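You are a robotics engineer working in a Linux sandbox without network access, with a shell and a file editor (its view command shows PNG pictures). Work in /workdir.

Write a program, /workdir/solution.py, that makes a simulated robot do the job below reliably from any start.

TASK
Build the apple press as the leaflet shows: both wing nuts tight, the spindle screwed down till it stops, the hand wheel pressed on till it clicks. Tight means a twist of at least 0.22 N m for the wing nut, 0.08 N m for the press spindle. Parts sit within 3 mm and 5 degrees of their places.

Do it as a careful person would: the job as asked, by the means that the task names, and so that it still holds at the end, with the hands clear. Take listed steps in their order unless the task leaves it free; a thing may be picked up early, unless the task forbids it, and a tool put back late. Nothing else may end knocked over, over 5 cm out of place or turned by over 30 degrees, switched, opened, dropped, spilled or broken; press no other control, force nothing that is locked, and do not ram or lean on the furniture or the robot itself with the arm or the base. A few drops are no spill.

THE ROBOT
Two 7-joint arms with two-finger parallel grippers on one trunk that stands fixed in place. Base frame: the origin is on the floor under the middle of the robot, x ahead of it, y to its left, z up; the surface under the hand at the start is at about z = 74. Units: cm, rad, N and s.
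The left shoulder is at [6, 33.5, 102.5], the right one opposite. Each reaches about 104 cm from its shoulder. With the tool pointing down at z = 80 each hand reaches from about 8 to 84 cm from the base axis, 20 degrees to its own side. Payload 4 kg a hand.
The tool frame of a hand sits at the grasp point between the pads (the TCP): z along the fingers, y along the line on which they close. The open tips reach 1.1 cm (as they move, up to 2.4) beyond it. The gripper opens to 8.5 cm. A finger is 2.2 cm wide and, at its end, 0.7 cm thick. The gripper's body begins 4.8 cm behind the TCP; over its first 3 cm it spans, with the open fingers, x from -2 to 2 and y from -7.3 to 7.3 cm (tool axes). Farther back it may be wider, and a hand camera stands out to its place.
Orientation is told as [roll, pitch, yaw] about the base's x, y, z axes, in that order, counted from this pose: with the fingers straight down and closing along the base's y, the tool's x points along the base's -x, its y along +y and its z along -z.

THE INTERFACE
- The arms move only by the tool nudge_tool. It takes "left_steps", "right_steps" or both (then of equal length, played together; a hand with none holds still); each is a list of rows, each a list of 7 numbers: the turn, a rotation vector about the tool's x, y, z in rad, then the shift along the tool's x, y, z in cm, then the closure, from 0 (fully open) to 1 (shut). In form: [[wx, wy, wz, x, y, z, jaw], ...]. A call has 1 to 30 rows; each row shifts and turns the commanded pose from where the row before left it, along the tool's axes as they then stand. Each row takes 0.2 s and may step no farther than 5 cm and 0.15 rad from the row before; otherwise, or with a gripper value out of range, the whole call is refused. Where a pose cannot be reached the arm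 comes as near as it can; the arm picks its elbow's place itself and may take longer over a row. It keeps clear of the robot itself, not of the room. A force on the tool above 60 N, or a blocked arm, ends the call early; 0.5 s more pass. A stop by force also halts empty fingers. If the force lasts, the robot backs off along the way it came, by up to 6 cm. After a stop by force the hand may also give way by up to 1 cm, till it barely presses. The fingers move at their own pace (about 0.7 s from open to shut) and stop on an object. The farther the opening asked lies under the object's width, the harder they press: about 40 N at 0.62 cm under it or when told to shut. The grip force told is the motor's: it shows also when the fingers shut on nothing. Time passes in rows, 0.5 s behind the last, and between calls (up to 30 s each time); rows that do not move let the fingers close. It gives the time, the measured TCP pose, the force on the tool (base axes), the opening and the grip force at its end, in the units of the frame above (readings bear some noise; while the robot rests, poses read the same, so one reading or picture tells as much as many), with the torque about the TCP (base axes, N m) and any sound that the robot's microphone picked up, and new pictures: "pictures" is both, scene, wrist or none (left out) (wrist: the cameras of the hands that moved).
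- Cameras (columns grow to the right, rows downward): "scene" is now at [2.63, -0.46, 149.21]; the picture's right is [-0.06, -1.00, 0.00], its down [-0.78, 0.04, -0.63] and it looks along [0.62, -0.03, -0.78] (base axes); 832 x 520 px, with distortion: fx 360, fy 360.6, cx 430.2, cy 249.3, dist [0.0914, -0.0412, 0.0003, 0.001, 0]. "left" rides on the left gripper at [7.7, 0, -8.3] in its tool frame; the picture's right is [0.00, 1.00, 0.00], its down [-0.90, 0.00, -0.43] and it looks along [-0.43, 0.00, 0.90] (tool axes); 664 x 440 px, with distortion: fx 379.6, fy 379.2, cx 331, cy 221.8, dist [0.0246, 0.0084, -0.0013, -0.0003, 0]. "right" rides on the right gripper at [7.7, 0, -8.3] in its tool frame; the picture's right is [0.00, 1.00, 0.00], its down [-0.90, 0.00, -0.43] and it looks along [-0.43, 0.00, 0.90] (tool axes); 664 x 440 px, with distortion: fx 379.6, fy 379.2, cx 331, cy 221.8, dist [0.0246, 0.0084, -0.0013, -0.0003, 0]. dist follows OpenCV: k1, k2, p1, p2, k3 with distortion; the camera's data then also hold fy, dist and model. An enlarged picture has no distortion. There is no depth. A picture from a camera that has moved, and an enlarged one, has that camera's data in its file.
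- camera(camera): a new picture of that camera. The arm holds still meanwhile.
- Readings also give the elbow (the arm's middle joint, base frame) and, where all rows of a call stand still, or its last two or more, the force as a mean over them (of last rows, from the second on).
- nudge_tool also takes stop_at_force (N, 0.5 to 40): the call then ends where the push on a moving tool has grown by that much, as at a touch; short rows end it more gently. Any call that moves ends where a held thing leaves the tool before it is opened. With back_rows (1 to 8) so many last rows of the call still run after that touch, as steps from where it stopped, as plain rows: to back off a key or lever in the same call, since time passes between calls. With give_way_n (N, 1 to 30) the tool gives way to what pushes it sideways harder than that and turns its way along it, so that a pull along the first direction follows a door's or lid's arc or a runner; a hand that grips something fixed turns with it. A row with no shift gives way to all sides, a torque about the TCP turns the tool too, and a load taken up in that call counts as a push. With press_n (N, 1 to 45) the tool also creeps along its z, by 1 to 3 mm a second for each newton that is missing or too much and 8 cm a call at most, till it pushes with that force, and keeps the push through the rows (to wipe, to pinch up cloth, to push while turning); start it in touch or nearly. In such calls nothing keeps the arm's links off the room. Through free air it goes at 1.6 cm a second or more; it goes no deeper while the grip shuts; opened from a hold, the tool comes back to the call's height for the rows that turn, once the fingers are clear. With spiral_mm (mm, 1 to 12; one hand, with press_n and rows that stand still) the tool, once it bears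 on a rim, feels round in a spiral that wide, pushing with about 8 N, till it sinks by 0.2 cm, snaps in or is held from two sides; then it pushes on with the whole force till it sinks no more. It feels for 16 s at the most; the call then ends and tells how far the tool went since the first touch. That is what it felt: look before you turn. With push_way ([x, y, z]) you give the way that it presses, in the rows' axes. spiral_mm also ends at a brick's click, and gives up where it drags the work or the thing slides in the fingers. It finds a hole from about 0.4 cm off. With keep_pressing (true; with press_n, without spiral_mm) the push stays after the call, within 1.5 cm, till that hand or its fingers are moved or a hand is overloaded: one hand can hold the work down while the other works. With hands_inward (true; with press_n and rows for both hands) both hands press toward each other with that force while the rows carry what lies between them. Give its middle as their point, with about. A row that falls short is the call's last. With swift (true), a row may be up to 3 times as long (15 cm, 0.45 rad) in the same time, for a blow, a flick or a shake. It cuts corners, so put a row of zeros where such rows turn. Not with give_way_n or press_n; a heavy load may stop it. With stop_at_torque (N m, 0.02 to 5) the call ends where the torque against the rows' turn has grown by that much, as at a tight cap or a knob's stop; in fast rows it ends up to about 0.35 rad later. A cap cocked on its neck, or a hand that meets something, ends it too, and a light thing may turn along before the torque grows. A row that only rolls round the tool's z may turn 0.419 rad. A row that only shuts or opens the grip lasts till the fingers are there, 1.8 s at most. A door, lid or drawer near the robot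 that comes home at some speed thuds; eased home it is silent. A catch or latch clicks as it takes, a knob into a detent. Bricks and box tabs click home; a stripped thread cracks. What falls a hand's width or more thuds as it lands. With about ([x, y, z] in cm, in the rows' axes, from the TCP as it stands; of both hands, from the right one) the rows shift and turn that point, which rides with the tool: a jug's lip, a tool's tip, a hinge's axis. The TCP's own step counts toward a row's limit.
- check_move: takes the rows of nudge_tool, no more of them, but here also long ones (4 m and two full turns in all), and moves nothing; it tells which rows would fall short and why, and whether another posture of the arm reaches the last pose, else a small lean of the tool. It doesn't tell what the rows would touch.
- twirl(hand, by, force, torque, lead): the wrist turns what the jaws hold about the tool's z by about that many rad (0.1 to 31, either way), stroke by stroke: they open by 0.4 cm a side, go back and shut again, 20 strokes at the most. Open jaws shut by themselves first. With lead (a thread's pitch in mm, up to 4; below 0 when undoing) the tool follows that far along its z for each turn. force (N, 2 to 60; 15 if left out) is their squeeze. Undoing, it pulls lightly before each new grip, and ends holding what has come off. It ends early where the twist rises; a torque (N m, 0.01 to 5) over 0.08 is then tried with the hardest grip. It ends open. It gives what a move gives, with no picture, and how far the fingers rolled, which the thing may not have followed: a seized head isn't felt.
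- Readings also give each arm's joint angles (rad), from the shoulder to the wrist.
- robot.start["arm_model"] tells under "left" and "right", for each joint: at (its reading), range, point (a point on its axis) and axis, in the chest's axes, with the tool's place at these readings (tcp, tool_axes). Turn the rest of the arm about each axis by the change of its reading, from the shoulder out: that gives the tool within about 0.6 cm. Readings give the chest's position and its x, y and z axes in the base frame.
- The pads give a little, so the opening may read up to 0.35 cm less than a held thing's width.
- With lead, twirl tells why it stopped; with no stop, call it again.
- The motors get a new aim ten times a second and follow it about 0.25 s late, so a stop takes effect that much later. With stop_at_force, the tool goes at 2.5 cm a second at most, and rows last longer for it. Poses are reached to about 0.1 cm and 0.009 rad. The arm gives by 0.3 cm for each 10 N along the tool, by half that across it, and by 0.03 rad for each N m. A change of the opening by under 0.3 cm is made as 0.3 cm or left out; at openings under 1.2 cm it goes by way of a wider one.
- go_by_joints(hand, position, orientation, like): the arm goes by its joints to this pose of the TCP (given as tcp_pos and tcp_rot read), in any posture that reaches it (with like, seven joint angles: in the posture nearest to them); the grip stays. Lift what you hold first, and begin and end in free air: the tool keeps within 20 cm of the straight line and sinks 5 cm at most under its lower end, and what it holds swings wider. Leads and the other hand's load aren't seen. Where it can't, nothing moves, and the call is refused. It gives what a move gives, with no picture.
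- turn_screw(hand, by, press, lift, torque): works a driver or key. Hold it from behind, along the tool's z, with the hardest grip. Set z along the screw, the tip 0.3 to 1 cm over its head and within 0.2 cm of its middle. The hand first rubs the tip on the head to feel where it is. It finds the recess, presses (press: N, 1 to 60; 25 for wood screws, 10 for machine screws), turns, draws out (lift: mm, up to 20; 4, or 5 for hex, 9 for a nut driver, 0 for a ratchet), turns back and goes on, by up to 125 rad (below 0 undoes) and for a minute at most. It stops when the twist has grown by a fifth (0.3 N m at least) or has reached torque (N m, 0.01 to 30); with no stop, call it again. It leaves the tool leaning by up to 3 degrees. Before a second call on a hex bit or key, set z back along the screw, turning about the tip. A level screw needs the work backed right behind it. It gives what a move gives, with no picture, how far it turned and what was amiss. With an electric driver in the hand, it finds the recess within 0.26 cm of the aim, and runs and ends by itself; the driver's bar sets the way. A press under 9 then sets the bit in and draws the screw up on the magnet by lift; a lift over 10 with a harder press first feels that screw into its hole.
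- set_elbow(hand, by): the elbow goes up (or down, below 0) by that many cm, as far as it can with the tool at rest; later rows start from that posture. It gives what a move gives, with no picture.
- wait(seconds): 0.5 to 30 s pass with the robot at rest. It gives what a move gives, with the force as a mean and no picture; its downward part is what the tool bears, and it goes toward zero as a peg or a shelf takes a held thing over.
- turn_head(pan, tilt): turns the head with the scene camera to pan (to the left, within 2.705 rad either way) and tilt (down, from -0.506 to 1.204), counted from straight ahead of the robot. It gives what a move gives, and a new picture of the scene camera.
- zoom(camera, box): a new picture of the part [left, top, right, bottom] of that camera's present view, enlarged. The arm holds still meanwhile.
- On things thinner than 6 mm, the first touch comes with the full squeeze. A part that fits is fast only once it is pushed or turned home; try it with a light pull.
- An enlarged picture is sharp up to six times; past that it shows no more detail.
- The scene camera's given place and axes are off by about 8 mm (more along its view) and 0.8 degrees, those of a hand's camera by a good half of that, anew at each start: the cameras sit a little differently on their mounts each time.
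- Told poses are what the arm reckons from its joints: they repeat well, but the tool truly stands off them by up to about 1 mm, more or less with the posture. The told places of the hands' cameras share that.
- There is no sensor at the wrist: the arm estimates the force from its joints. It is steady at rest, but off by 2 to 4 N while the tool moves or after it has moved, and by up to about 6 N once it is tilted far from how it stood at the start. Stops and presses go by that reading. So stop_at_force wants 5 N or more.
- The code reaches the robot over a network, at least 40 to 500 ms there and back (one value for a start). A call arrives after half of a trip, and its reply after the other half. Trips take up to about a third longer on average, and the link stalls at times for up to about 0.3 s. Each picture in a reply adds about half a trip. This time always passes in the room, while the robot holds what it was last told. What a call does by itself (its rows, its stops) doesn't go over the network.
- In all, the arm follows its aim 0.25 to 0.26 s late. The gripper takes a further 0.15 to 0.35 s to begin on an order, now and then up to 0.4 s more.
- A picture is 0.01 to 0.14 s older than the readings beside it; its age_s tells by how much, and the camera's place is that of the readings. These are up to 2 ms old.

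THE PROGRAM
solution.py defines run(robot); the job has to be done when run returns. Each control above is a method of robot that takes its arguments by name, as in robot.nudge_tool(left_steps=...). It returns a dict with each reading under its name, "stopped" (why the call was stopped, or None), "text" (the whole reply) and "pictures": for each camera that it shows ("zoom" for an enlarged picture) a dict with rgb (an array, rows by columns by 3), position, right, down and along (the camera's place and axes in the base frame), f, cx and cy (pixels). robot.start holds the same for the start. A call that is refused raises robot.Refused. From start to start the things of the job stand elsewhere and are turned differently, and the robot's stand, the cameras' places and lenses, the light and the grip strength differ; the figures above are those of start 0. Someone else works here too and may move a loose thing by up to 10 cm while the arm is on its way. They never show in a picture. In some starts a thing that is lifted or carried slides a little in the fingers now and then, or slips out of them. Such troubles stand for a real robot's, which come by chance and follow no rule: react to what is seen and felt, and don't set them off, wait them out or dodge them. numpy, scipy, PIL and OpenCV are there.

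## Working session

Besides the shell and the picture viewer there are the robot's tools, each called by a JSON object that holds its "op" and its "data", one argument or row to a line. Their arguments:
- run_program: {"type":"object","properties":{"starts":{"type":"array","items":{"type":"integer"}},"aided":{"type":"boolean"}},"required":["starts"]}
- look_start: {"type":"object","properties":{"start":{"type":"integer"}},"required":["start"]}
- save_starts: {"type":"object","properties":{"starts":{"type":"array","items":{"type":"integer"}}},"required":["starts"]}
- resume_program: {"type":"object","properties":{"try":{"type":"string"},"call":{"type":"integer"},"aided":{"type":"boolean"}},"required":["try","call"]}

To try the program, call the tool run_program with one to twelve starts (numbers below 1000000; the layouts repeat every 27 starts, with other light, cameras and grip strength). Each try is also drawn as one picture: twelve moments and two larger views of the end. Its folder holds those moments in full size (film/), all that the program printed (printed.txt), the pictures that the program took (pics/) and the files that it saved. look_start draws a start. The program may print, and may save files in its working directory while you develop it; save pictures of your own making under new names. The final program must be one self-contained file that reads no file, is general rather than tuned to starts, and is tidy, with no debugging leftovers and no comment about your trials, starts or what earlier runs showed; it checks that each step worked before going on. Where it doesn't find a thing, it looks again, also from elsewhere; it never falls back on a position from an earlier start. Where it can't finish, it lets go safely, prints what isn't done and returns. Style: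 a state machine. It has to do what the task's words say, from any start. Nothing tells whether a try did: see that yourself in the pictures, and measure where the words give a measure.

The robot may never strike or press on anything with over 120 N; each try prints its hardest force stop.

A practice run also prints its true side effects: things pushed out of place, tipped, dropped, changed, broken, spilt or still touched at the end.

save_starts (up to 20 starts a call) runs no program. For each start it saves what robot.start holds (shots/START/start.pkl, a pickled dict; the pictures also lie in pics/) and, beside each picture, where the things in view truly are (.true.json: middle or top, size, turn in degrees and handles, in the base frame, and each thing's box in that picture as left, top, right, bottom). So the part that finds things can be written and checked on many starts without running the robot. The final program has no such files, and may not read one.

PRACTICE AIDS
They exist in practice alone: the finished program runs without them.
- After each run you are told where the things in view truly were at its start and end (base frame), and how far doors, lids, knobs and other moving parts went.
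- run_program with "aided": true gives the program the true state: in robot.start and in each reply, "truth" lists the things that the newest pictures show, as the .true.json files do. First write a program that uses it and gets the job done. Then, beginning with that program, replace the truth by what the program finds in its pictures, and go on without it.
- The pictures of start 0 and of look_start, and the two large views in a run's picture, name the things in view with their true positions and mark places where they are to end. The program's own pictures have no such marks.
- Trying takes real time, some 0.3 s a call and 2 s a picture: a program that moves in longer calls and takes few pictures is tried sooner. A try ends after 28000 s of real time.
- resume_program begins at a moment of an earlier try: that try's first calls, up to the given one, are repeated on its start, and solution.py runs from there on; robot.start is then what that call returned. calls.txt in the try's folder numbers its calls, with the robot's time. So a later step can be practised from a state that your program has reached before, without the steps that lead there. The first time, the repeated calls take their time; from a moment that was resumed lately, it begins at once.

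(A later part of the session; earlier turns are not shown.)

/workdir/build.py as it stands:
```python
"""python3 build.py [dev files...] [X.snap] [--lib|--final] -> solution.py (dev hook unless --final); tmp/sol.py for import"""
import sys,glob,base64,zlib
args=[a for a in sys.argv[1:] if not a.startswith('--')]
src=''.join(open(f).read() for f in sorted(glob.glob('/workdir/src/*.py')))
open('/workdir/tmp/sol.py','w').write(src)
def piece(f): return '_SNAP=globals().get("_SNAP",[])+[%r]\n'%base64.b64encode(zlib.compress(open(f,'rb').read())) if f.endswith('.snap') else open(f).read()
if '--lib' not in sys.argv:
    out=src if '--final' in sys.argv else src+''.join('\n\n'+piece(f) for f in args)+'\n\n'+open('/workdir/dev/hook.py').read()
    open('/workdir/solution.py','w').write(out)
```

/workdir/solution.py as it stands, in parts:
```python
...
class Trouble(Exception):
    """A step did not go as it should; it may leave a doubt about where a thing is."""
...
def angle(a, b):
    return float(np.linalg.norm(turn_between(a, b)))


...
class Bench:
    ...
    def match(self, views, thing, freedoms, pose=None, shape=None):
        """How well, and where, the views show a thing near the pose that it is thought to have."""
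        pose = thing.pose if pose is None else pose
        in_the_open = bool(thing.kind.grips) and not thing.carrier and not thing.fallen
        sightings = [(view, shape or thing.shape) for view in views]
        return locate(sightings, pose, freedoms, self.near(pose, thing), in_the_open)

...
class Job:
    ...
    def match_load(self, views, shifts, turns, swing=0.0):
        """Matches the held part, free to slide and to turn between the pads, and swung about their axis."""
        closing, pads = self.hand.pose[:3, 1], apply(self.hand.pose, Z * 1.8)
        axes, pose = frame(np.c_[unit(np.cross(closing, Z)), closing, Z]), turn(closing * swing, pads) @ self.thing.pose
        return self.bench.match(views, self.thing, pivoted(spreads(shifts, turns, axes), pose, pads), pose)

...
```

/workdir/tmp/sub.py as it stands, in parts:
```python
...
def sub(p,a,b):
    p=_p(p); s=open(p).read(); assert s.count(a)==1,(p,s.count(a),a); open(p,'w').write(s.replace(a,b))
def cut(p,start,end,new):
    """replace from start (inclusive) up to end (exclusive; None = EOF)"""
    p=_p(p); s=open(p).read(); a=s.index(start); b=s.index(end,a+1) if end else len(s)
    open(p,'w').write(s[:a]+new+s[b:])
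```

```bash
cd /workdir && cat src/85_job.py
```

```text
# -------------------------------------------------------------------------------- the job

@dataclass(frozen=True, eq=False)
class Step:
    """A part starts rise above its place on the base, and is in once it is less than entry above it."""
    part: str
    mate: str
    offset: np.ndarray
    spins: int
    rise: float
    entry: float
    fasten: str = ''


IN_PAN = flat(0, 0, DECK, pi)


def first(results):
    return next(filter(None, results), None)


def slot(number):
    return IN_PAN @ turn(Z * number * pi / 5) @ shift((SLOT_RADIUS, 0, SLOT_FLOOR))


STEPS = (Step('cup', 'base', shift(SEAT), 24, 1.4, 0.2),
         Step('pan', 'base', IN_PAN, 1, 2.4, 0.45),
         *[Step('stave', 'pan', slot(number), 2, 2.6, 1.15) for number in (5, 3, 7, 4, 6, 2, 8, 1, 9, 0)],
         Step('hoop', 'pan', lifted(IN_PAN, 8.0), 24, 2.3, 0.9),
         Step('plate', 'hoop', lifted(IN_PAN, GRATE), 24, 8.7, 0.9),
         Step('beam', 'base', shift(Z * SHOULDER), 2, 4.3, 0.4),
         *[Step('nut', 'beam', shift((*at, LEAD_IN)), 24, 1.4, 0.35, 'reach_nut') for at in POSTS],
         Step('spindle', 'beam', shift(Z * ENTERED), 24, 3.6, 0.9, 'reach_spindle'),
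         Step('wheel', 'beam', shift(Z * (SCREWED + COLLAR + WHEEL_TRAVEL)), 24, 1.7, 0.3, 'press_wheel'))
HOPS = [radius * heading(bearing) for radius, count in ((0, 1), (0.13, 5), (0.27, 9)) for bearing in fan(count)]
TOUCH = 8.0
FORK_GAP, FORK_HEIGHT, FORK_PLAY, HOVER = 1.95, 0.9, 0.5, 2.0
TIGHT, FULL_TURNS = 0.55, 5
CENTRED, TOLERANCE = 0.19, 0.3
PATIENCE = 7


class Job:
    """The state machine: each state is a method that returns the next state."""

    def __init__(self, robot):
        self.robot, self.bench = robot, Bench(robot)
        self.surveys = self.looks = self.strokes = self.stalls = 0
        self.hand = self.thing = self.plan = self.way_back = self.trouble = self.stroke = None
        self.setbacks, self.detours, self.shifts, self.turns = (Counter() for _ in range(4))
        self.state, self.step, self.reviewed, self.offsets = self.prepare, STEPS[0], False, {}

    def run(self):
        while self.state:
            try:
                self.state = self.state()
            except (Trouble, ValueError, self.robot.Refused) as trouble:
                print(f'Setback: {trouble}.')
                self.trouble, self.state = trouble, self.recover

    # getting to know the table

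    def prepare(self):
        """Parks the hands, and finds how their cameras sit."""
        for hand in self.bench.hands:
            if hand.pose[2, 3] < TABLE + 36:
                hand.slide(lifted(hand.aim, TABLE + 36 - hand.pose[2, 3]), 3.0)
        for hand in self.bench.hands:
            if not hand.swing(hand.parking(46.0)):
                self.bench.park(hand)
            for _ in range(3):
                if hand.calibrate():
                    break
                hand.slide(shift((4, -hand.sign * 6, 0)) @ hand.aim)
        return self.survey

    def survey(self):
        """Looks over the whole table for the things that are not known or lost."""
        bench = self.bench
        chart = Chart(bench.survey(3.0 * (self.surveys % 3)), (36, -72), (104, 72), 0.25)
        self.surveys += 1
        for thing in bench.things:
            if thing.lost:
                bench.refind(chart, thing, self.seats(thing))
        for kind in KINDS.values():
            while len(bench.named(kind.name)) < kind.count and kind.name != 'stave':
                pose = bench.find(chart, kind)
                if pose is None:
                    break
                bench.things.append(Thing(kind, pose))
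                if kind.name == 'rack':
                    rack = bench.things[-1]
                    bench.things += [Thing(KINDS['stave'], pose @ pocket, rack) for pocket in POCKETS]
        if self.surveys < 3 and any(len(bench.named(kind.name)) < kind.count for kind in KINDS.values()):
            return self.survey
        if bench.hull is None and bench.things:
            bench.hull = cv2.convexHull(np.vstack([thing.skin()[:, :2] for thing in bench.things]).astype(np.float32))
        return self.choose

    def search(self):
        """Looks round the place of the thing in doubt, and over the whole table if it is not there."""
        bench, thing = self.bench, self.thing
        x, y = thing.skin().mean(0)[:2]
        near = max(x - 10, 52)
        spots = [(near, y - 12), (near, y + 12), (near + 20, y + 10), (near + 20, y - 10)]
        views = bench.overlook(bench.hands[int(y < 0)], spots, np.array([x - 2, y, TABLE]))
        chart = Chart(views, (x - 22, y - 22), (x + 22, y + 22), 0.2)
        for anchor in bench.named('base') + bench.named('rack') if views else ():
            bench.track(views, anchor)
        for suspect in filter(None, (thing.carrier, thing)):
            suspect.lost = True
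            if views:
                bench.refind(chart, suspect, self.seats(suspect))
        if thing.lost:
            return self.survey
        self.looks += 1
        seen_from_afar = thing.fallen and hypot(*thing.skin().mean(0)[:2] - (x, y)) > 9
        return self.search if seen_from_afar and self.looks < 3 else self.choose

    def seats(self, thing):
        """The places in the press and in the rack into which a part may have dropped."""
        seats = [Berth(base.pose @ step.offset, base, max(step.rise, LIFT)) for base in self.bench.named('base')
                 for step in self.todo() if step.part == thing.name]
        return seats + [Berth(rack.pose @ pocket, rack) for rack in self.bench.named('rack') for pocket in POCKETS
                        if thing.name == 'stave']

    # choosing what to do

    def todo(self):
        done = [thing.step for thing in self.bench.things if thing.done]
        return [step for step in STEPS if step not in done]

    def choose(self):
        self.plan = self.hand = None
        todo = self.todo()
        if not self.reviewed and (not todo or todo[0].part == 'beam'):
            return self.review
        if not todo:
            return self.finish
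        self.step = step = todo[0]
        self.thing = first(thing for thing in self.bench.things if thing.step is step and not thing.lost)
        if self.thing:
            self.strokes = self.stalls = 0
            return getattr(self, step.fasten)
        if not self.loose('base') or not self.loose(step.part):
            raise Trouble(f'the base or the {step.part} was not found')
        self.plan = self.plan_errand() or self.plan_step()
        if not self.plan:
            stray = min(self.loose(step.part), key=lambda thing: bool(thing.carrier))
            raise Trouble(f'the {step.part} cannot be brought to its place', stray)
        self.hand, self.thing = self.plan.hand, self.plan.thing
        self.thing.pose = self.thing.pose @ self.plan.twin
        self.detours[self.thing] += not self.plan.goal.final
        return self.approach

    def loose(self, name):
        return [thing for thing in self.bench.named(name) if not thing.step and not thing.lost]

    def goal(self, step):
        base, mates = self.bench.named('base')[0], self.bench.named(step.mate)
        return Goal(base, step.offset @ spins(step.spins), step.rise, step.entry, mates[0] if mates else None, True)

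    def stages(self, thing):
        """Yields places where a part can be put down, to be taken again in another way."""
        bench = self.bench
        if thing.name == 'stave':
            base, pan, rack = (bench.named(name)[0] for name in ('base', 'pan', 'rack'))
            later = [step.offset for step in self.todo()[1:] if step.part == 'stave']
            for anchor, offsets, mate in ((base, later, pan), (rack, POCKETS, rack)):
                free = [offset @ spins(2) for offset in offsets if bench.vacant(anchor.pose @ offset, thing.kind, None)]
                yield Goal(anchor, np.reshape(free, (-1, 4, 4)), 2.6, 1.15, mate)
        for rest in thing.kind.rests:
            yield bench.open_ground(thing, rest.pose)
        if thing.fallen:
            yield bench.open_ground(thing, thing.grounded())

    def plan_step(self):
        """A plan for the present step. Parts that are already at the press go first, then stray ones."""
        goal, loose = self.goal(self.step), self.loose(self.step.part)
        groups = ([thing for thing in loose if thing.carrier is goal.anchor],
                  [thing for thing in loose if not thing.carrier],
                  [thing for thing in loose if thing.carrier not in (goal.anchor, None)])
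        return first(self.plan_for(group, goal) for group in groups if group)

    def plan_for(self, things, goal):
        """The cheapest plan to bring one of the things to the goal, or at least to a better place."""
        bench, plan, rows = self.bench, None, options(self.bench.hands, things[0].kind.grips, False)
        for thing in things:
            plan = plan_direct(rows, thing, goal, bench.obstacles(thing), plan.cost if plan else np.inf) or plan
        if plan and plan.cost < DETOUR + 2:
            return plan
        things = sorted((thing for thing in things if self.detours[thing] < PATIENCE),
                        key=lambda thing: self.ease(thing, bench.obstacles(thing)))
        for thing in things[:3]:
            obstacles, limit = bench.obstacles(thing), plan.cost if plan else np.inf
            plan = first(plan_detour(bench.hands, thing, thing.kind.grips, stage, goal, obstacles, obstacles, limit)
                         for stage in self.stages(thing)) or plan
        return plan or first(map(self.plan_ahead, things[:1]))

    def plan_ahead(self, thing):
        """The first move for a part that has to be put down more than once, or that none of its grips fits."""
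        hands, obstacles, grips = self.bench.hands, self.bench.obstacles(thing), thing.kind.grips
        stages = [stage for stage in self.stages(thing) if len(stage.offsets)]
        as_it_lies = self.bench.open_ground(thing, thing.grounded())
        return (first(plan_detour(hands, thing, grips, stage, stages[0], obstacles, obstacles) for stage in stages[1:])
                or first(plan_direct(options(hands, grips), thing, stage, obstacles) for stage in stages)
                or plan_direct(options(hands, grabs(thing, obstacles)), thing, as_it_lies, obstacles))

    def ease(self, thing, obstacles):
        return takes(options(self.bench.hands, thing.kind.grips), thing, obstacles).cheapest()[0]

    def plan_errand(self):
        """A plan to fetch a part early, where the growing press would be in the way of it later."""
        bench, early = self.bench, [step for step in self.todo() if not step.fasten]
        base, used_up = bench.named('base')[0], [thing for step in early for thing in self.loose(step.part)]
        press = [solid for step in early for solid in KINDS[step.part].shape.placed(base.pose @ step.offset)]
        for step in self.todo()[len(early):] if early else ():
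            for thing in self.loose(step.part):
                if thing.reachable or self.detours[thing] > 2:
                    continue
                left = [solid for other in bench.things if other not in (thing, *used_up) for solid in other.solids()]
                thing.reachable = self.ease(thing, Obstacles(left + press)) < DETOUR
                plan = None if thing.reachable else self.plan_fetch(thing, self.goal(step), press)
                if plan:
                    return plan
        return None

    def plan_fetch(self, thing, goal, press):
        bench, now = self.bench, self.bench.obstacles(thing)

        def plan_with(grips, rest):
            stage, later = bench.open_ground(thing, rest), Obstacles(bench.solids(thing) + press)
            return plan_detour(bench.hands, thing, grips, stage, goal, now, later)

        return plan_with(thing.kind.grips, thing.kind.rests[0].pose) or plan_with(grabs(thing, now), thing.grounded())

    # moving a part

    def approach(self):
        """Looks at the part from near by."""
        bench, hand, thing, grip = self.bench, self.hand, self.thing, self.plan.grip
        hand.opening = grip.width + grip.spare
        bench.send(hand, bench.vantage(hand, thing.pose @ grip.tool))
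        if thing.carrier:
            freedoms = spreads((0.15, 0.15, 0.03), (0.008, 0.008, 0.02))
        else:
            tilt, yaw = 0.015 * thing.fallen, 0.06 * (len(twins_at(thing.kind, thing.pose)) < 3)
            freedoms = spreads((0.3, 0.3, 0.03 + 2 * tilt), (tilt, tilt, yaw))
        planned = thing.pose
        thing.pose = bench.confirm([hand.view(grown(thing.skin(), 1.0))], thing, freedoms, margin=0.1)
        cramped = hand.room(thing.pose @ grip.tool, hand.opening, bench.obstacles(thing)) < 0
        return self.choose if cramped and distance(planned, thing.pose) > 0.2 else self.grasp

    def grasp(self):
        bench, hand, thing, grip = self.bench, self.hand, self.thing, self.plan.grip
        tool = thing.pose @ grip.tool
        bench.go(hand, backed(tool, BACK_OFF))
        if not hand.follow(line(hand.aim, tool, 0.3), stop_at_force=TOUCH):
            raise Trouble(f'the hand met something on its way to the {thing.name}', thing)
        last_look = bench.match([hand.view(grown(thing.skin(), 1.0))], thing, spreads((0.07, 0.07, 0.05), (0, 0, 0.01)))
        if last_look.count > 30 and last_look.support < 0.2:
            raise Trouble(f'the {thing.name} is not between the fingers', thing)
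        hand.open_to(0.0 if grip.rough else grip.width - 1.0)
        if hand.gap < 0.3 if grip.rough else abs(hand.gap - grip.width + 0.05) > 0.3:
            raise Trouble(f'the fingers missed the {thing.name}', thing)
        anchor, rise, obstacles = thing.carrier or bench, thing.rise, bench.obstacles(thing)
        while thing.fallen and rise < 10 and obstacles.room(thing.skin() + Z * rise, 0.0) < 0.3:
            rise += 1.0
        self.way_back = Goal(anchor, [inverse(anchor.pose) @ thing.pose], rise, 1.0)
        hand.load, hand.in_hand, hand.held_gap = thing, inverse(grip.tool), hand.gap
        if not hand.slide(lifted(hand.aim, rise), 0.4) and hand.holds():
            hand.slide(tool, 0.2, stop_at_force=TOUCH)
            hand.load = None
            raise Trouble(f'the {thing.name} did not come up', thing)
        thing.carrier = None
        return self.carry

    def seat(self):
        """Where the hand has to be for its load to be at the goal."""
        return self.plan.goal.anchor.pose @ self.plan.offset @ inverse(self.hand.in_hand)

    def carry(self):
        self.bench.go(self.hand, lifted(self.seat(), self.plan.goal.rise))
        if not self.hand.holds():
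            raise Trouble(f'the {self.thing.name} has left the fingers')
        return self.align

    def match_load(self, views, shifts, turns, swing=0.0):
        """Matches the held part, free to slide and to turn between the pads, and swung about their axis."""
        closing, pads = self.hand.pose[:3, 1], apply(self.hand.pose, Z * 1.8)
        axes, pose = frame(np.c_[unit(np.cross(closing, Z)), closing, Z]), turn(closing * swing, pads) @ self.thing.pose
< truncated lines 294-315 >
...seat[2, 3] + 0.3)])
            hand.follow(line(hand.aim, shift(hop) @ lifted(seat, drop or -1.1), 0.15), stop_at_force=TOUCH)
            height = hand.pose[2, 3] - seat[2, 3]
            if not hand.holds():
                raise Trouble(f'the {self.thing.name} has left the fingers')
            if height < -0.8:
                raise Trouble(f'the {self.thing.name} did not touch down')
            if height < self.plan.goal.entry:
                return self.verify if self.plan.goal.final and self.step.fasten else self.release
        raise Trouble(f'the {self.thing.name} does not go in')

    def verify(self):
        """Looks whether the part has gone in, or has only given way by turning between the fingers."""
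        views = [self.hand.view(grown(self.thing.skin(), 1.5))]
        straight, *swung = (self.match_load(views, (0.08, 0.03, 0.08), (0, 0.04, 0), swing).support
                            for swing in (0.0, -0.3, 0.3, -0.55, 0.55, -0.8, 0.8))
        if straight < max(swung) - 0.1:
            raise Trouble(f'the {self.thing.name} has turned between the fingers')
        return self.release

    def release(self):
        hand, thing, (*_, grip, goal, offset) = self.hand, self.thing, self.plan
        hand.open_to(grip.width + grip.spare)
        hand.load, thing.pose = None, goal.anchor.pose @ offset
        thing.carrier, thing.rise = None if goal.anchor is self.bench else goal.anchor, max(goal.rise, LIFT)
        hand.slide(backed(hand.aim, BACK_OFF), 0.6)
        return self.inspect

    def inspect(self):
        """Looks whether the part is where it should be. If it is not, it will be taken again."""
        bench, hand, thing, goal = self.bench, self.hand, self.thing, self.plan.goal
        views = [hand.view(grown(thing.skin(), 1.5))]
        bench.go(hand, bench.vantage(hand, backed(hand.aim, -BACK_OFF)))
        views.append(hand.view(grown(thing.skin(), 1.5)))
        if not thing.carrier:
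            turns = (0.0, -0.5, 0.5) if self.plan.grip.rough else (0.0,)
            thing.pose = bench.confirm(views, thing, spreads((0.3, 0.3, 0.03), (0, 0, 0.1)), turns)
            return self.choose
        seen = bench.confirm(views, thing, spreads((0.12, 0.12, 0.2), (0.025, 0.025, 0.02)))
        if not goal.final or not self.fits(thing, seen):
            thing.pose = seen
            if goal.final:
                raise Trouble(f'the {thing.name} does not sit right')
            return self.choose
        thing.step = self.step
        if not self.step.fasten:
            return self.advance
        thing.pose = shift(seen[:3, 3] - thing.pose[:3, 3]) @ thing.pose
        return self.choose

    def fits(self, thing, seen):
        """Tells whether a part is near enough to the pose that it should have."""
        off, tilt = apply(seen - thing.pose, thing.shape.middle), np.linalg.norm(seen[:3, 2] - thing.pose[:3, 2])
        if self.step.fasten:
            return hypot(*off[:2]) < 0.4 and tilt < 0.2
        return hypot(*off[:2]) < 0.3 and abs(off[2]) < 0.5 and tilt < 0.07

    def advance(self):
        self.thing.done, self.reviewed = True, False
        for hand in self.bench.hands:
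            hand.clicked = False
        return self.choose

    # looking the press over

    def review(self):
        """Measures how far the parts that sit loosely in the press are from the middle between the posts."""
        bench, still_open = self.bench, bool(self.todo())
        base, cup, hoop, plate, beam = (bench.named(name)[0] for name in ('base', 'cup', 'hoop', 'plate', 'beam'))
        x, y = base.pose[:2, 3]
        self.hand, self.reviewed = bench.hands[int(y < 0)], True
        views = bench.overlook(self.hand, [(x - 12, y - 13), (x - 12, y + 13)], np.array([x - 3, y, TABLE + 10]))
        if not views:
            raise Trouble('the press cannot be looked over')
        datum = base if still_open else beam
        bench.gauge(views, cup, 0.25)
        changes = [bench.gauge([view], datum, 0.3).pose @ inverse(datum.pose) for view in views]
        for thing in (hoop, plate) if still_open else (hoop,):
            matches = [bench.gauge([view], thing, 0.2, change @ thing.pose) for view, change in zip(views, changes)]
            offsets = [(match.pose - change @ thing.pose)[:3, 3] * (1, 1, 0)
                       for match, change in zip(matches, changes) if match.support > 0.5]
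            if offsets:
                self.offsets[thing] = np.mean(offsets, 0)
        self.thing = first(thing for thing in self.astray(CENTRED if still_open else TOLERANCE)
                           if self.shifts[thing] < 5)
        return self.centre if self.thing else self.choose

    def astray(self, limit):
        return [thing for thing, off in self.offsets.items() if hypot(*off[:2]) > limit]

    def centre(self):
        """Shifts a part into the middle, allowing for how far the closing fingers have nudged it."""
        bench, hand, thing, off = self.bench, self.hand, self.thing, self.offsets[self.thing]
        self.shifts[thing] += 1
        take = takes(options([hand], thing.kind.grips, False), thing, bench.obstacles(thing))
        take.costs -= 10 * np.abs(take.ways[:, :, 0, :3, 1] @ unit(off))
        cost, row, column = take.cheapest()
        if cost == np.inf:
            return self.choose
        grip, planned = take.rows[row][1], take.ways[row, column, 0]

        def sighted():
            view = hand.view(grown(planned[None, :3, 3], 4.0))
            return bench.gauge([view], thing, 0.25).pose @ inverse(thing.pose) @ planned

        hand.opening = grip.width + grip.spare
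        bench.send(hand, bench.vantage(hand, planned))
        tool = sighted()
        bench.go(hand, backed(tool, BACK_OFF))
        if hand.slide(tool, 0.3, stop_at_force=TOUCH):
            before = sighted()
            hand.follow([tool @ shift(Y * (inverse(tool) @ before)[1, 3])])
            hand.open_to(grip.width - 1.0)
            try:
                nudged = (sighted() - before)[:3, 3] * (1, 1, 0)
                hand.slide(shift(-off - nudged) @ hand.aim, 0.1, stop_at_force=15)
            finally:
                hand.open_to(grip.width + grip.spare)
        hand.slide(backed(hand.aim, BACK_OFF), 0.6)
        return self.review

    # fastening

    def height(self):
        """How far the part in work is above the foot of the base."""
        return self.thing.pose[2, 3] - self.bench.named('base')[0].pose[2, 3]

    def sink(self, turned, pitch):
        self.turns[self.thing] += turned / (2 * pi)
        self.thing.pose = lifted(self.thing.pose, -pitch * turned / (2 * pi))

    def check_home(self, height):
        """A part that has come to a stop has to be low enough, or to have gone round often enough."""
        if self.height() > height and self.turns[self.thing] < FULL_TURNS:
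            raise Trouble(f'the {self.thing.name} has jammed on its way down')

    def count_stroke(self, most):
        self.strokes += 1
        if self.strokes > most:
            raise Trouble(f'the {self.thing.name} does not come to a stop')

    def comes_tight(self, step, idle):
        """Turns on in small steps, and tells whether the twist at rest grows well above the idle one and stays."""
        high = 0
        for _ in range(12):
            high = high + 1 if self.hand.twist() - idle > TIGHT - 0.1 * high else 0
            if high == 2:
                return True
            self.hand.follow([step @ self.hand.aim])
        return False

    def reach_nut(self):
        self.hand, pose = plan_pointing(self.bench.hands, apply(self.thing.pose, Z * FORK_HEIGHT), FORK_GAP, HOVER)
        self.hand.opening = FORK_GAP
        self.bench.send(self.hand, pose)
        return self.turn_nut

    def turn_nut(self):
        """One stroke, with the fingers as a fork to either side of the wings."""
        bench, hand, nut = self.bench, self.hand, self.thing
        self.count_stroke(22)
        views = []
        for turns in (fan(4, pi), (0.0,)):
            views.append(hand.view(grown(nut.skin(), 1.0)))
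            spread = 0.1 if self.strokes > 1 else 0.15
            nut.pose = bench.confirm(views, nut, spreads((spread, spread, 0.06), (0, 0, 0.15)), turns)
            start = wrap(hand.wound() + yaw_of(hand.aim) - yaw_of(nut.pose) + 0.9, pi) - 0.9
            hand.roll(start - hand.wound(), 0.35)
        fork = shift(apply(nut.pose, Z * FORK_HEIGHT) - apply(hand.aim, Z * tip(FORK_GAP))) @ hand.aim
        if not hand.follow([lifted(fork, HOVER), *line(lifted(fork, HOVER), fork, 0.4)], stop_at_force=TOUCH):
            raise Trouble('the fingers did not get round the nut')
        idle, tight = hand.twist(), False
        if not hand.roll(1.85 - start, 0.15 if self.height() > BEAM_TOP + 0.2 else 0.08, stop_at_torque=0.45):
            tight = self.comes_tight(turn(hand.aim[:3, 2] * 0.05, hand.aim[:3, 3]), idle)
        turned = max(hand.wound() - start - FORK_PLAY, 0.0)
        nut.pose = nut.pose @ turn(-Z * turned)
        self.sink(turned, NUT_PITCH)
        hand.roll(-0.2, 0.1)
        hand.slide(lifted(hand.aim, HOVER), 0.7)
        if not tight:
            return self.turn_nut
        self.check_home(BEAM_TOP + 0.3)
        return self.advance

    def reach_spindle(self):
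        bench, spindle = self.bench, self.thing
        self.hand, tool = plan_strokes(bench.hands, spindle, bench.obstacles(spindle))
        self.hand.opening, self.stroke = KNURL_WIDTH + 1.0, inverse(spindle.pose) @ tool
        bench.send(self.hand, backed(tool, BACK_OFF))
        views = [self.hand.view(grown(spindle.skin(), 1.0))]
        spindle.pose = bench.confirm(views, spindle, spreads((0.1, 0.1, 0.15), (0, 0, 0)))
        if not self.hand.follow(line(self.hand.aim, spindle.pose @ self.stroke, 0.3), stop_at_force=TOUCH):
            raise Trouble('the fingers did not get round the spindle')
        return self.turn_spindle

    def turn_spindle(self):
        """One stroke, with the knurl between the fingers."""
        bench, hand, spindle = self.bench, self.hand, self.thing
        self.count_stroke(50)

        def tool(turned, sunk=0.0):
            return lifted(spindle.pose, -sunk) @ turn(Z * (STROKE / 2 - turned)) @ self.stroke

        views = [hand.view(grown(spindle.skin(), 1.0))]
        hand.follow([tool(turned) for turned in np.linspace(angle(hand.aim, tool(0)), 0, 14)])
        views.append(hand.view(grown(spindle.skin(), 1.0)))
        match = bench.match(views, spindle, spreads((0.04, 0.04, 0.06), (0, 0, 0)))
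        if match.support > spindle.kind.support:
            spindle.pose = match.pose
        hand.follow([tool(0)])
        hand.open_to(KNURL_WIDTH - 1.0)
        if abs(hand.gap - KNURL_WIDTH) > 0.5:
            hand.open_to(KNURL_WIDTH + 1.0)
            raise Trouble('the fingers missed the spindle', spindle)
        begin = hand.pose
        way = [tool(turned, (SPINDLE_PITCH + 0.2) * turned / (2 * pi)) for turned in np.linspace(0, STROKE, 17)[1:]]
        tight = (not hand.follow(way, stop_at_torque=0.35)
                 and self.comes_tight(turn(-Z * 0.03, spindle.pose[:3, 3]), min(hand.twist(), 0.2)))
        turned = angle(begin, hand.pose)
        self.stalls = self.stalls + 1 if turned < STROKE / 2 else 0
        self.sink(turned, SPINDLE_PITCH)
        hand.open_to(KNURL_WIDTH + 1.0)
        if not tight and self.stalls < 4:
            return self.turn_spindle
        hand.slide(backed(hand.aim, BACK_OFF), 0.6)
        self.check_home(SCREWED + 0.4)
        return self.advance

    def press_wheel(self):
        """Pushes on the hub with the closed finger tips, harder and harder, till it clicks."""
        bench, wheel = self.bench, self.thing
        hand, pose = plan_pointing(bench.hands, apply(wheel.pose, Z * HUB), 0.0, HOVER)
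        self.hand, hand.opening = hand, 0.0
        out = pose[:3, 2] * (1, 1, 0)
        pose = shift(unit(out) * min(0.7, 10 * hypot(*out[:2]))) @ pose @ turn(Z * pi / 2)
        bench.send(hand, pose)
        hand.follow(line(pose, lifted(pose, -HOVER - 1.5), 0.15), stop_at_force=TOUCH)
        if abs(pose[2, 3] - HOVER - hand.pose[2, 3]) > 0.8:
            raise Trouble('the fingers did not meet the wheel', wheel)
        for force in (15, 25, 35, 45, 45):
            hand.follow([hand.aim] * 8, press_n=force, push_way=(-hand.aim[2, :3]).tolist())
            if hand.clicked:
                break
        hand.slide(lifted(pose, 2), 0.5)
        if not any(either.clicked for either in bench.hands):
            raise Trouble('the wheel has not clicked')
        return self.advance

    # when something goes wrong, and at the end

    def recover(self):
        """Puts back what is held, gets the hand clear, and looks for what is in doubt."""
        hand, doubt = self.hand, getattr(self.trouble, 'doubt', None)
        self.setbacks[self.step] += 1
        if self.plan:
            self.thing.shunned.append((hand, self.plan.grip.tool))
        if hand and hand.holds() and self.plan.goal is not self.way_back:
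            hand.slide(lifted(hand.aim, max(lifted(self.seat(), self.plan.goal.rise)[2, 3] - hand.aim[2, 3], 0)), 0.5)
            self.plan = self.plan._replace(goal=self.way_back, offset=self.way_back.offsets[0])
            if doubt:
                doubt.lost = True
            return self.carry
        if hand and hand.load:
            if hand.holds():
                height = hand.load.skin()[:, 2].min() - TABLE
                hand.slide(lifted(hand.aim, -height - 0.5), 0.3, stop_at_force=TOUCH)
            doubt, hand.load = hand.load, None
            doubt.pose, self.reviewed = doubt.grounded(), False
        if hand and self.setbacks[self.step] <= PATIENCE + 1:
            self.withdraw(hand)
        if self.setbacks[self.step] > PATIENCE:
            return self.finish
        if doubt and not doubt.seen:
            doubt.decoys.append(doubt.pose)
        self.plan, self.thing, self.looks = None, doubt, 0
        return self.search if doubt else self.choose if hand else self.survey

    def withdraw(self, hand):
        if self.plan:
            hand.open_to(self.plan.grip.width + self.plan.grip.spare)
        if hand.room(hand.aim, hand.opening, self.bench.obstacles()) < 1.0:
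            hand.slide(backed(hand.aim, BACK_OFF), 0.6)

    def finish(self):
        for hand in self.bench.hands:
            with contextlib.suppress(Trouble, self.robot.Refused):
                self.bench.park(hand)
        undone = ', '.join(dict.fromkeys(step.part for step in self.todo()))
        if undone:
            print(f'Not done: {undone}.')
        for thing in self.astray(TOLERANCE):
            print(f'Not done: the {thing.name} is {np.linalg.norm(self.offsets[thing]):.2f} cm off its place.')
        if not undone and not self.astray(TOLERANCE):
            print('The apple press is built.')
        return None


def run(robot):
    Job(robot).run()
```

```bash
cd /workdir && sed -n 315,352p src/30_vision.py; cat tmp/sub.py; wc -l src/*
```

```text
    def outline(self, eye):
        edges = self.shape.outline(eye)
        weights = np.linalg.norm(np.cross(edges[:, 3:], unit(eye)), axis=1) ** 2
        weights *= 1.001 - hidden(self.shape.solids, edges[:, :3], eye)
        return edges[np.searchsorted(np.cumsum(weights), (np.arange(48) + 0.5) * weights.sum() / 48)]

    def fields(self, blur):
        fields = []
        for view, values in zip(self.chart.views, self.maps):
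            sigma = max(0.6, blur * view.focal[0] / (view.eye[2] - TABLE))
            values = soften(values, sigma) * np.float32([1, *[sqrt(1 + sigma * sigma / 2)] * 2])
            fields.append((view, np.pad(values[1:-1, 1:-1], ((1, 1), (1, 1), (0, 0)))))
        return fields

    def scores(self, poses, fields):
        """How much of the colour and of the edges each pose would account for, less what of it is buried."""
        rotations, positions = poses[:, :3, :3].transpose(0, 2, 1), poses[:, None, :3, 3]
        spots, total, sight = self.spots @ rotations + positions, 0.0, 1.0
        for view, field in fields:
            edges = self.outlines[(((view.eye - positions) @ poses[:, :3, :3])[:, 0] @ self.LOOKS.T).argmax(1)]
            points = edges[..., :3] @ rotations + positions
            pixels = view.project(points)
            along = unit(view.project(points + 0.1 * edges[..., 3:] @ rotations) - pixels)
            total += sample(field, view.project(spots))[..., 0].mean(1)
            total -= 2 * (sample(field, pixels)[..., 1:] * doubled(along)).sum(2).mean(1)
            sight += ((pixels > 0) & (pixels < view.size)).all(2).mean(1)
        buried = self.taken[tuple(np.moveaxis(self.cells(spots), -1, 0))].mean(1)
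        nearness = np.exp(-((spots.mean(1) - self.near)[:, :2] ** 2).sum(1) / 12 ** 2)
        return total / sight - 2 * np.maximum(buried - 0.1, 0) + 0.4 * nearness

    def above_table(self, rotations, middles):
        poses = np.tile(np.eye(4), (len(middles), 1, 1))
        poses[:, :3, :3], poses[:, :3, 3] = rotations, middles - rotations @ self.middle
        poses[:, 2, 3] = np.maximum(poses[:, 2, 3], TABLE - (rotations[:, 2] @ self.shape.skin.T).min(1))
        return poses

    def seeds(self, count):
def _p(p): return '/workdir/'+(p if '/' in p else 'src/'+p+('' if p.endswith('.py') else '.py'))
def sub(p,a,b):
    p=_p(p); s=open(p).read(); assert s.count(a)==1,(p,s.count(a),a); open(p,'w').write(s.replace(a,b))
def cut(p,start,end,new):
    """replace from start (inclusive) up to end (exclusive; None = EOF)"""
    p=_p(p); s=open(p).read(); a=s.index(start); b=s.index(end,a+1) if end else len(s)
    open(p,'w').write(s[:a]+new+s[b:])
   265 src/10_geometry.py
   148 src/20_shapes.py
   379 src/30_vision.py
   167 src/40_arm.py
   127 src/50_hand.py
   188 src/60_parts.py
   171 src/70_plans.py
   286 src/75_bench.py
   613 src/85_job.py
  2344 total
```

```bash
cd /workdir && sed -n 288,326p src/85_job.py; grep -n "def angle" -A5 src/10_geometry.py; sed -n 286,312p src/30_vision.py
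```

```text
        return self.align

    def match_load(self, views, shifts, turns, swing=0.0):
        """Matches the held part, free to slide and to turn between the pads, and swung about their axis."""
        closing, pads = self.hand.pose[:3, 1], apply(self.hand.pose, Z * 1.8)
        axes, pose = frame(np.c_[unit(np.cross(closing, Z)), closing, Z]), turn(closing * swing, pads) @ self.thing.pose
        return self.bench.match(views, self.thing, pivoted(spreads(shifts, turns, axes), pose, pads), pose)

    def align(self):
        """Sees how the part sits in the fingers and where its mate is, and lines the two up."""
        bench, hand, thing, goal = self.bench, self.hand, self.thing, self.plan.goal
        below = 3.5 if thing.name == 'nut' else 0.0
        views = [hand.view(grown(np.r_[thing.skin(), thing.skin() - Z * below], 1.5))]
        sway = (0.025, 0.025, 0.06) if hypot(*self.plan.grip.tool[:2, 3]) > 4 else (0.008, 0.025, 0.008)
        match = self.match_load(views, (0.1, 0.06, 0.2), sway)
        if match.support > 0.45 and thing.name != 'stave':
            hand.in_hand, thing.pose = inverse(hand.pose) @ match.pose, match.pose
        if goal.mate and not bench.track(views, goal.mate) and goal.mate is goal.anchor:
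            raise Trouble(f'the {goal.mate.name} is not seen where it should be', goal.mate)
        hand.slide(lifted(self.seat(), goal.rise), 0.3)
        return self.insert

    def insert(self):
        """Lowers the part till it touches. If that is too early, tries again a little to the side."""
        hand, seat, drop = self.hand, self.seat(), self.plan.grip.drop
        for hop in HOPS:
            if hop.any():
                hand.follow([lifted(hand.aim, 0.3), shift(hop) @ lifted(seat, hand.pose[2, 3] - seat[2, 3] + 0.3)])
            hand.follow(line(hand.aim, shift(hop) @ lifted(seat, drop or -1.1), 0.15), stop_at_force=TOUCH)
            height = hand.pose[2, 3] - seat[2, 3]
            if not hand.holds():
                raise Trouble(f'the {self.thing.name} has left the fingers')
            if height < -0.8:
                raise Trouble(f'the {self.thing.name} did not touch down')
            if height < self.plan.goal.entry:
                return self.verify if self.plan.goal.final and self.step.fasten else self.release
        raise Trouble(f'the {self.thing.name} does not go in')

    def verify(self):
95:def angle(a, b):
96-    return float(np.linalg.norm(turn_between(a, b)))
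97-
98-
99-def displace(pose, twist):
100-    """The pose shifted by twist[:3] and turned by twist[3:] about its origin, in base axes."""
        self.chart, self.shape, self.near, self.random = chart, shape, near, np.random.default_rng(0)
        self.spots, self.middle = self.random.choice(shape.skin, 48), shape.middle
        self.outlines = np.array([self.outline(40 * look) for look in self.LOOKS])
        solids = [solid for thing in things for solid in thing.solids()]
        alike = [thing.shape.tint == shape.tint or not thing.kind.grips for thing in things for _ in thing.solids()]
        self.maps, self.taken = [], self.voxels(solids)
        for view in chart.views:
            alien = view.tints['cool'] if shape.tint in ('wood', 'brass') else 1 - view.tints['cool']
            tint = view.tints[shape.tint] * np.minimum(2 - 2 * alien, 1)
            strange = view.grain * cv2.dilate(1 - alien, None, iterations=2)[..., None]
            for thing in things:
                for pixel in view.project(view.outline(thing.shape, thing.pose, solids)[0]):
                    cv2.circle(strange, np.rint(pixel).astype(int).tolist(), 3, (0, 0), -1)
            colour = tint * (1 - cv2.dilate(view.cover(solids, alike), None, iterations=4))
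            colour -= (1 - tint) * (0.4 + 0.6 * alien) * (1 - 0.7 * view.cover(solids))
            self.maps.append(np.dstack([colour, strange]) * (1 - view.cover(view.blinds))[..., None])

    def cells(self, points):
        return np.clip(np.rint(2 * (points - (*self.chart.low, TABLE))).astype(int), 0, np.array(self.ROOM) - 1)

    def voxels(self, solids):
        """Which cells of half a cm lie well inside the solids."""
        taken = np.zeros(self.ROOM, bool)
        for solid in solids:
            reach = np.abs(solid.pose[:3, :3]) @ solid.half
            low, high = (self.cells(solid.pose[:3, 3] + side * reach) for side in (-1, 1))
            cells = np.mgrid[tuple(map(slice, low, high + 1))].reshape(3, -1)
```

```bash
cd /workdir/tmp && cat > e28.py <<'EOF'
from sub import *
sub('85_job', "24, 1.4, 0.35, 'reach_nut'", "24, 1.4, 0.27, 'reach_nut'")
cut('85_job', "        straight, *swung = (", "            raise Trouble(f'the {self.thing.name} has turned", 
'''        matches = [self.match_load(views, (0.08, 0.03, 0.08), (0, 0.04, 0), swing)
                   for swing in (0.0, -0.45, 0.45, -0.8, 0.8)]
        best = max(matches, key=lambda match: match.support - 0.2 * angle(match.pose, self.thing.pose))
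        if angle(best.pose, self.thing.pose) > 0.25:
''')
EOF
python3 e28.py && cd .. && python3 build.py --final && python3 tmp/lint.py; cp solution.py tmp/final_042.py; rm -rf tmp/src_042; cp -r src tmp/src_042; grep -n "def verify" -A10 solution.py; grep -n "load.pose" solution.py; for d in runs/035_*; do echo $d $(stat -c %y $d/printed.txt | cut -c12-19); done
```

```text
lines 2345 long [] trail []
once []
takes {'costs'}
attrs never read {'doubt'}
['# A part begins in the first of its rests, and can be put down in any of them.', '# moving', '# looking', "print(f'Setback: {trouble}.')", '# getting to know the table', '# choosing what to do', '# moving a part', '# looking the press over', '# fastening', '# when something goes wrong, and at the end', "print(f'Not done: {undone}.')", "print(f'Not done: the {thing.name} is {np.linalg.norm(self.offsets[thing]):.2f} cm off its place.')", "print('The apple press is built.')"]
2057:    def verify(self):
2058-        """Looks whether the part has gone in, or has only given way by turning between the fingers."""
2059-        views = [self.hand.view(grown(self.thing.skin(), 1.5))]
2060-        matches = [self.match_load(views, (0.08, 0.03, 0.08), (0, 0.04, 0), swing)
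2061-                   for swing in (0.0, -0.45, 0.45, -0.8, 0.8)]
2062-        best = max(matches, key=lambda match: match.support - 0.2 * angle(match.pose, self.thing.pose))
2063-        if angle(best.pose, self.thing.pose) > 0.25:
2064-            raise Trouble(f'the {self.thing.name} has turned between the fingers')
2065-        return self.release
2066-
2067-    def release(self):
982:            self.load.pose = self.pose @ self.in_hand
runs/035_start140 22:46:14
runs/035_start141 22:48:38
runs/035_start142 22:38:39
runs/035_start143 22:49:44
runs/035_start144 22:53:04
runs/035_start145 22:52:48
runs/035_start146 22:48:06
runs/035_start147 22:46:10
runs/035_start148 22:59:08
runs/035_start155 22:53:04
```

{"op": "run_program", "data": {
  "starts": [149,150,151]
}}

```text
start 149: the program ran to its end; ended at 2026 s after 999 calls; force stops 0; side effects: none; picture: runs/041_start149/film.png
truly, at the start (base frame, cm): steel juice cup middle [78.0, -32.3, 75.8], turned 85.0 degrees; juice pan middle [66.5, -16.0, 75.3], turned -90.0 degrees; basket stave middle [48.7, 46.7, 79.1], turned -80.0 degrees; basket stave middle [49.4, 42.7, 79.1], turned -80.0 degrees; basket stave middle [50.1, 38.8, 79.1], turned -80.0 degrees; basket stave middle [50.8, 34.8, 79.1], turned -80.0 degrees; basket stave middle [51.5, 30.9, 79.1], turned -80.0 degrees; basket stave middle [53.6, 47.5, 79.1], turned -80.0 degrees; basket stave middle [54.3, 43.6, 79.1], turned -80.0 degrees; basket stave middle [55.0, 39.7, 79.1], turned -80.0 degrees; basket stave middle [55.7, 35.7, 79.1], turned -80.0 degrees; basket stave middle [56.4, 31.8, 79.1], turned -80.0 degrees; basket hoop middle [73.2, 33.2, 74.9], turned 42.0 degrees; pressing plate middle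 [67.6, 54.0, 78.3], turned 17.0 degrees; cross beam middle [51.0, -17.4, 75.0], turned -91.0 degrees; wing nut middle [83.4, -12.4, 74.7], turned 49.0 degrees
truly, at the end (base frame, cm): steel juice cup middle [55.9, 10.1, 77.0], turned 98.0 degrees; juice pan middle [66.2, 10.0, 80.9], turned -90.0 degrees; basket stave middle [66.0, 15.0, 84.5], turned -162.0 degrees; basket stave middle [71.9, 13.1, 84.5], turned -54.0 degrees; basket stave middle [71.8, 6.9, 84.5], turned 54.0 degrees; basket stave middle [69.3, 15.0, 84.5], turned -18.0 degrees; basket stave middle [69.2, 5.1, 84.5], turned 18.0 degrees; basket stave middle [66.1, 5.1, 84.5], turned 162.0 degrees; basket stave middle [62.4, 10.0, 84.5], turned 90.0 degrees; basket stave middle [63.4, 13.0, 84.5], turned 54.0 degrees; basket stave middle [63.5, 6.9, 84.5], turned -54.0 degrees; basket stave middle [72.8, 10.0, 84.5], turned -90.0 degrees; basket hoop middle [67.7, 10.1, 88.5], turned 41.0 degrees; pressing plate middle [67.6, 10.0, 85.9], turned -134.0 degrees; cross beam middle [67.5, 9.9, 93.4], turned -90.0 degrees; wing nut middle [67.5, 20.1, 95.5], turned 51.0 degrees
Setback: the fingers missed the nut.
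The apple press is built.

start 150: the program ran to its end; ended at 2195 s after 1239 calls; force stops 0; side effects: none; picture: runs/041_start150/film.png
truly, at the start (base frame, cm): steel juice cup middle [76.7, -36.9, 75.8], turned 133.0 degrees; juice pan middle [70.4, -13.2, 75.3], turned -87.0 degrees; basket stave middle [50.8, 47.9, 79.1], turned -88.0 degrees; basket stave middle [50.9, 43.9, 79.1], turned -88.0 degrees; basket stave middle [51.0, 39.9, 79.1], turned -88.0 degrees; basket stave middle [51.1, 35.9, 79.1], turned -88.0 degrees; basket stave middle [51.3, 31.9, 79.1], turned -88.0 degrees; basket stave middle [55.8, 48.0, 79.1], turned -88.0 degrees; basket stave middle [55.9, 44.0, 79.1], turned -88.0 degrees; basket stave middle [56.0, 40.0, 79.1], turned -88.0 degrees; basket stave middle [56.1, 36.0, 79.1], turned -88.0 degrees; basket stave middle [56.2, 32.0, 79.1], turned -88.0 degrees; basket hoop middle [72.2, 32.7, 74.9], turned -72.0 degrees; pressing plate middle [72.3, 48.6, 78.3], turned -143.0 degrees; cross beam middle [47.3, -19.4, 75.0], turned -89.0 degrees; wing nut middle [80.7, 4.0, 74.7], turned -20.0 degrees
truly, at the end (base frame, cm): steel juice cup middle [55.5, 10.1, 77.0], turned -141.0 degrees; juice pan middle [65.6, 9.7, 80.9], turned -92.0 degrees; basket stave middle [68.4, 4.7, 84.5], turned -164.0 degrees; basket stave middle [71.3, 12.6, 84.5], turned 124.0 degrees; basket stave middle [68.8, 14.5, 84.5], turned 160.0 degrees; basket stave middle [62.7, 6.8, 84.5], turned 124.0 degrees; basket stave middle [65.6, 14.7, 84.5], turned 15.0 degrees; basket stave middle [72.2, 9.4, 84.5], turned 88.0 degrees; basket stave middle [71.1, 6.4, 84.5], turned -128.0 degrees; basket stave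 middle [65.2, 4.8, 84.5], turned 160.0 degrees; basket stave middle [61.9, 9.9, 84.5], turned 88.0 degrees; basket stave middle [63.0, 12.9, 84.5], turned 52.0 degrees; basket hoop middle [67.2, 9.7, 88.5], turned -73.0 degrees; pressing plate middle [67.1, 9.7, 85.9], turned -146.0 degrees; cross beam middle [67.2, 9.6, 93.4], turned -92.0 degrees; wing nut middle [66.8, -0.4, 95.5], turned 81.0 degrees
Setback: the cup is not between the fingers.
Setback: the wheel does not sit right.
Setback: the wheel does not go in.
Setback: the wheel does not go in.
The apple press is built.

start 151: the program ran to its end; ended at 2162 s after 1111 calls; force stops 0; side effects: none; picture: runs/041_start151/film.png
truly, at the start (base frame, cm): steel juice cup middle [53.2, -37.0, 75.8], turned -48.0 degrees; juice pan middle [70.6, -9.6, 75.3], turned -84.0 degrees; basket stave middle [54.1, 54.1, 79.1], turned -85.0 degrees; basket stave middle [54.4, 50.1, 79.1], turned -85.0 degrees; basket stave middle [54.7, 46.1, 79.1], turned -85.0 degrees; basket stave middle [55.0, 42.1, 79.1], turned -85.0 degrees; basket stave middle [55.3, 38.1, 79.1], turned -85.0 degrees; basket stave middle [59.0, 54.5, 79.1], turned -85.0 degrees; basket stave middle [59.4, 50.5, 79.1], turned -85.0 degrees; basket stave middle [59.7, 46.5, 79.1], turned -85.0 degrees; basket stave middle [60.0, 42.5, 79.1], turned -85.0 degrees; basket stave middle [60.3, 38.5, 79.1], turned -85.0 degrees; basket hoop middle [78.0, 36.9, 74.9], turned 9.0 degrees; pressing plate middle [83.2, 60.3, 78.3], turned 118.0 degrees; cross beam middle [48.6, -12.3, 75.0], turned -83.0 degrees; wing nut middle [80.6, 10.4, 74.7], turned 56.0 degrees
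truly, at the end (base frame, cm): steel juice cup middle [55.9, 15.0, 77.0], turned 41.0 degrees; juice pan middle [66.2, 15.0, 80.9], turned -90.0 degrees; basket stave middle [72.8, 15.0, 84.5], turned 90.0 degrees; basket stave middle [71.9, 18.1, 84.5], turned 126.0 degrees; basket stave middle [69.2, 20.0, 84.5], turned 162.0 degrees; basket stave middle [69.2, 10.1, 84.5], turned -162.0 degrees; basket stave middle [66.1, 20.0, 84.5], turned -162.0 degrees; basket stave middle [71.8, 12.0, 84.5], turned -126.0 degrees; basket stave middle [62.4, 15.0, 84.5], turned 90.0 degrees; basket stave middle [63.5, 18.1, 84.5], turned -126.0 degrees; basket stave middle [66.0, 10.1, 84.5], turned 162.0 degrees; basket stave middle [63.4, 12.0, 84.5], turned 126.0 degrees; basket hoop middle [67.7, 15.0, 88.5], turned -36.0 degrees; pressing plate middle [67.7, 15.0, 85.9], turned 58.0 degrees; cross beam middle [67.6, 14.9, 93.4], turned -90.0 degrees; wing nut middle [67.5, 4.9, 95.5], turned 4.0 degrees
Setback: the stave does not sit right.
The apple press is built.
```

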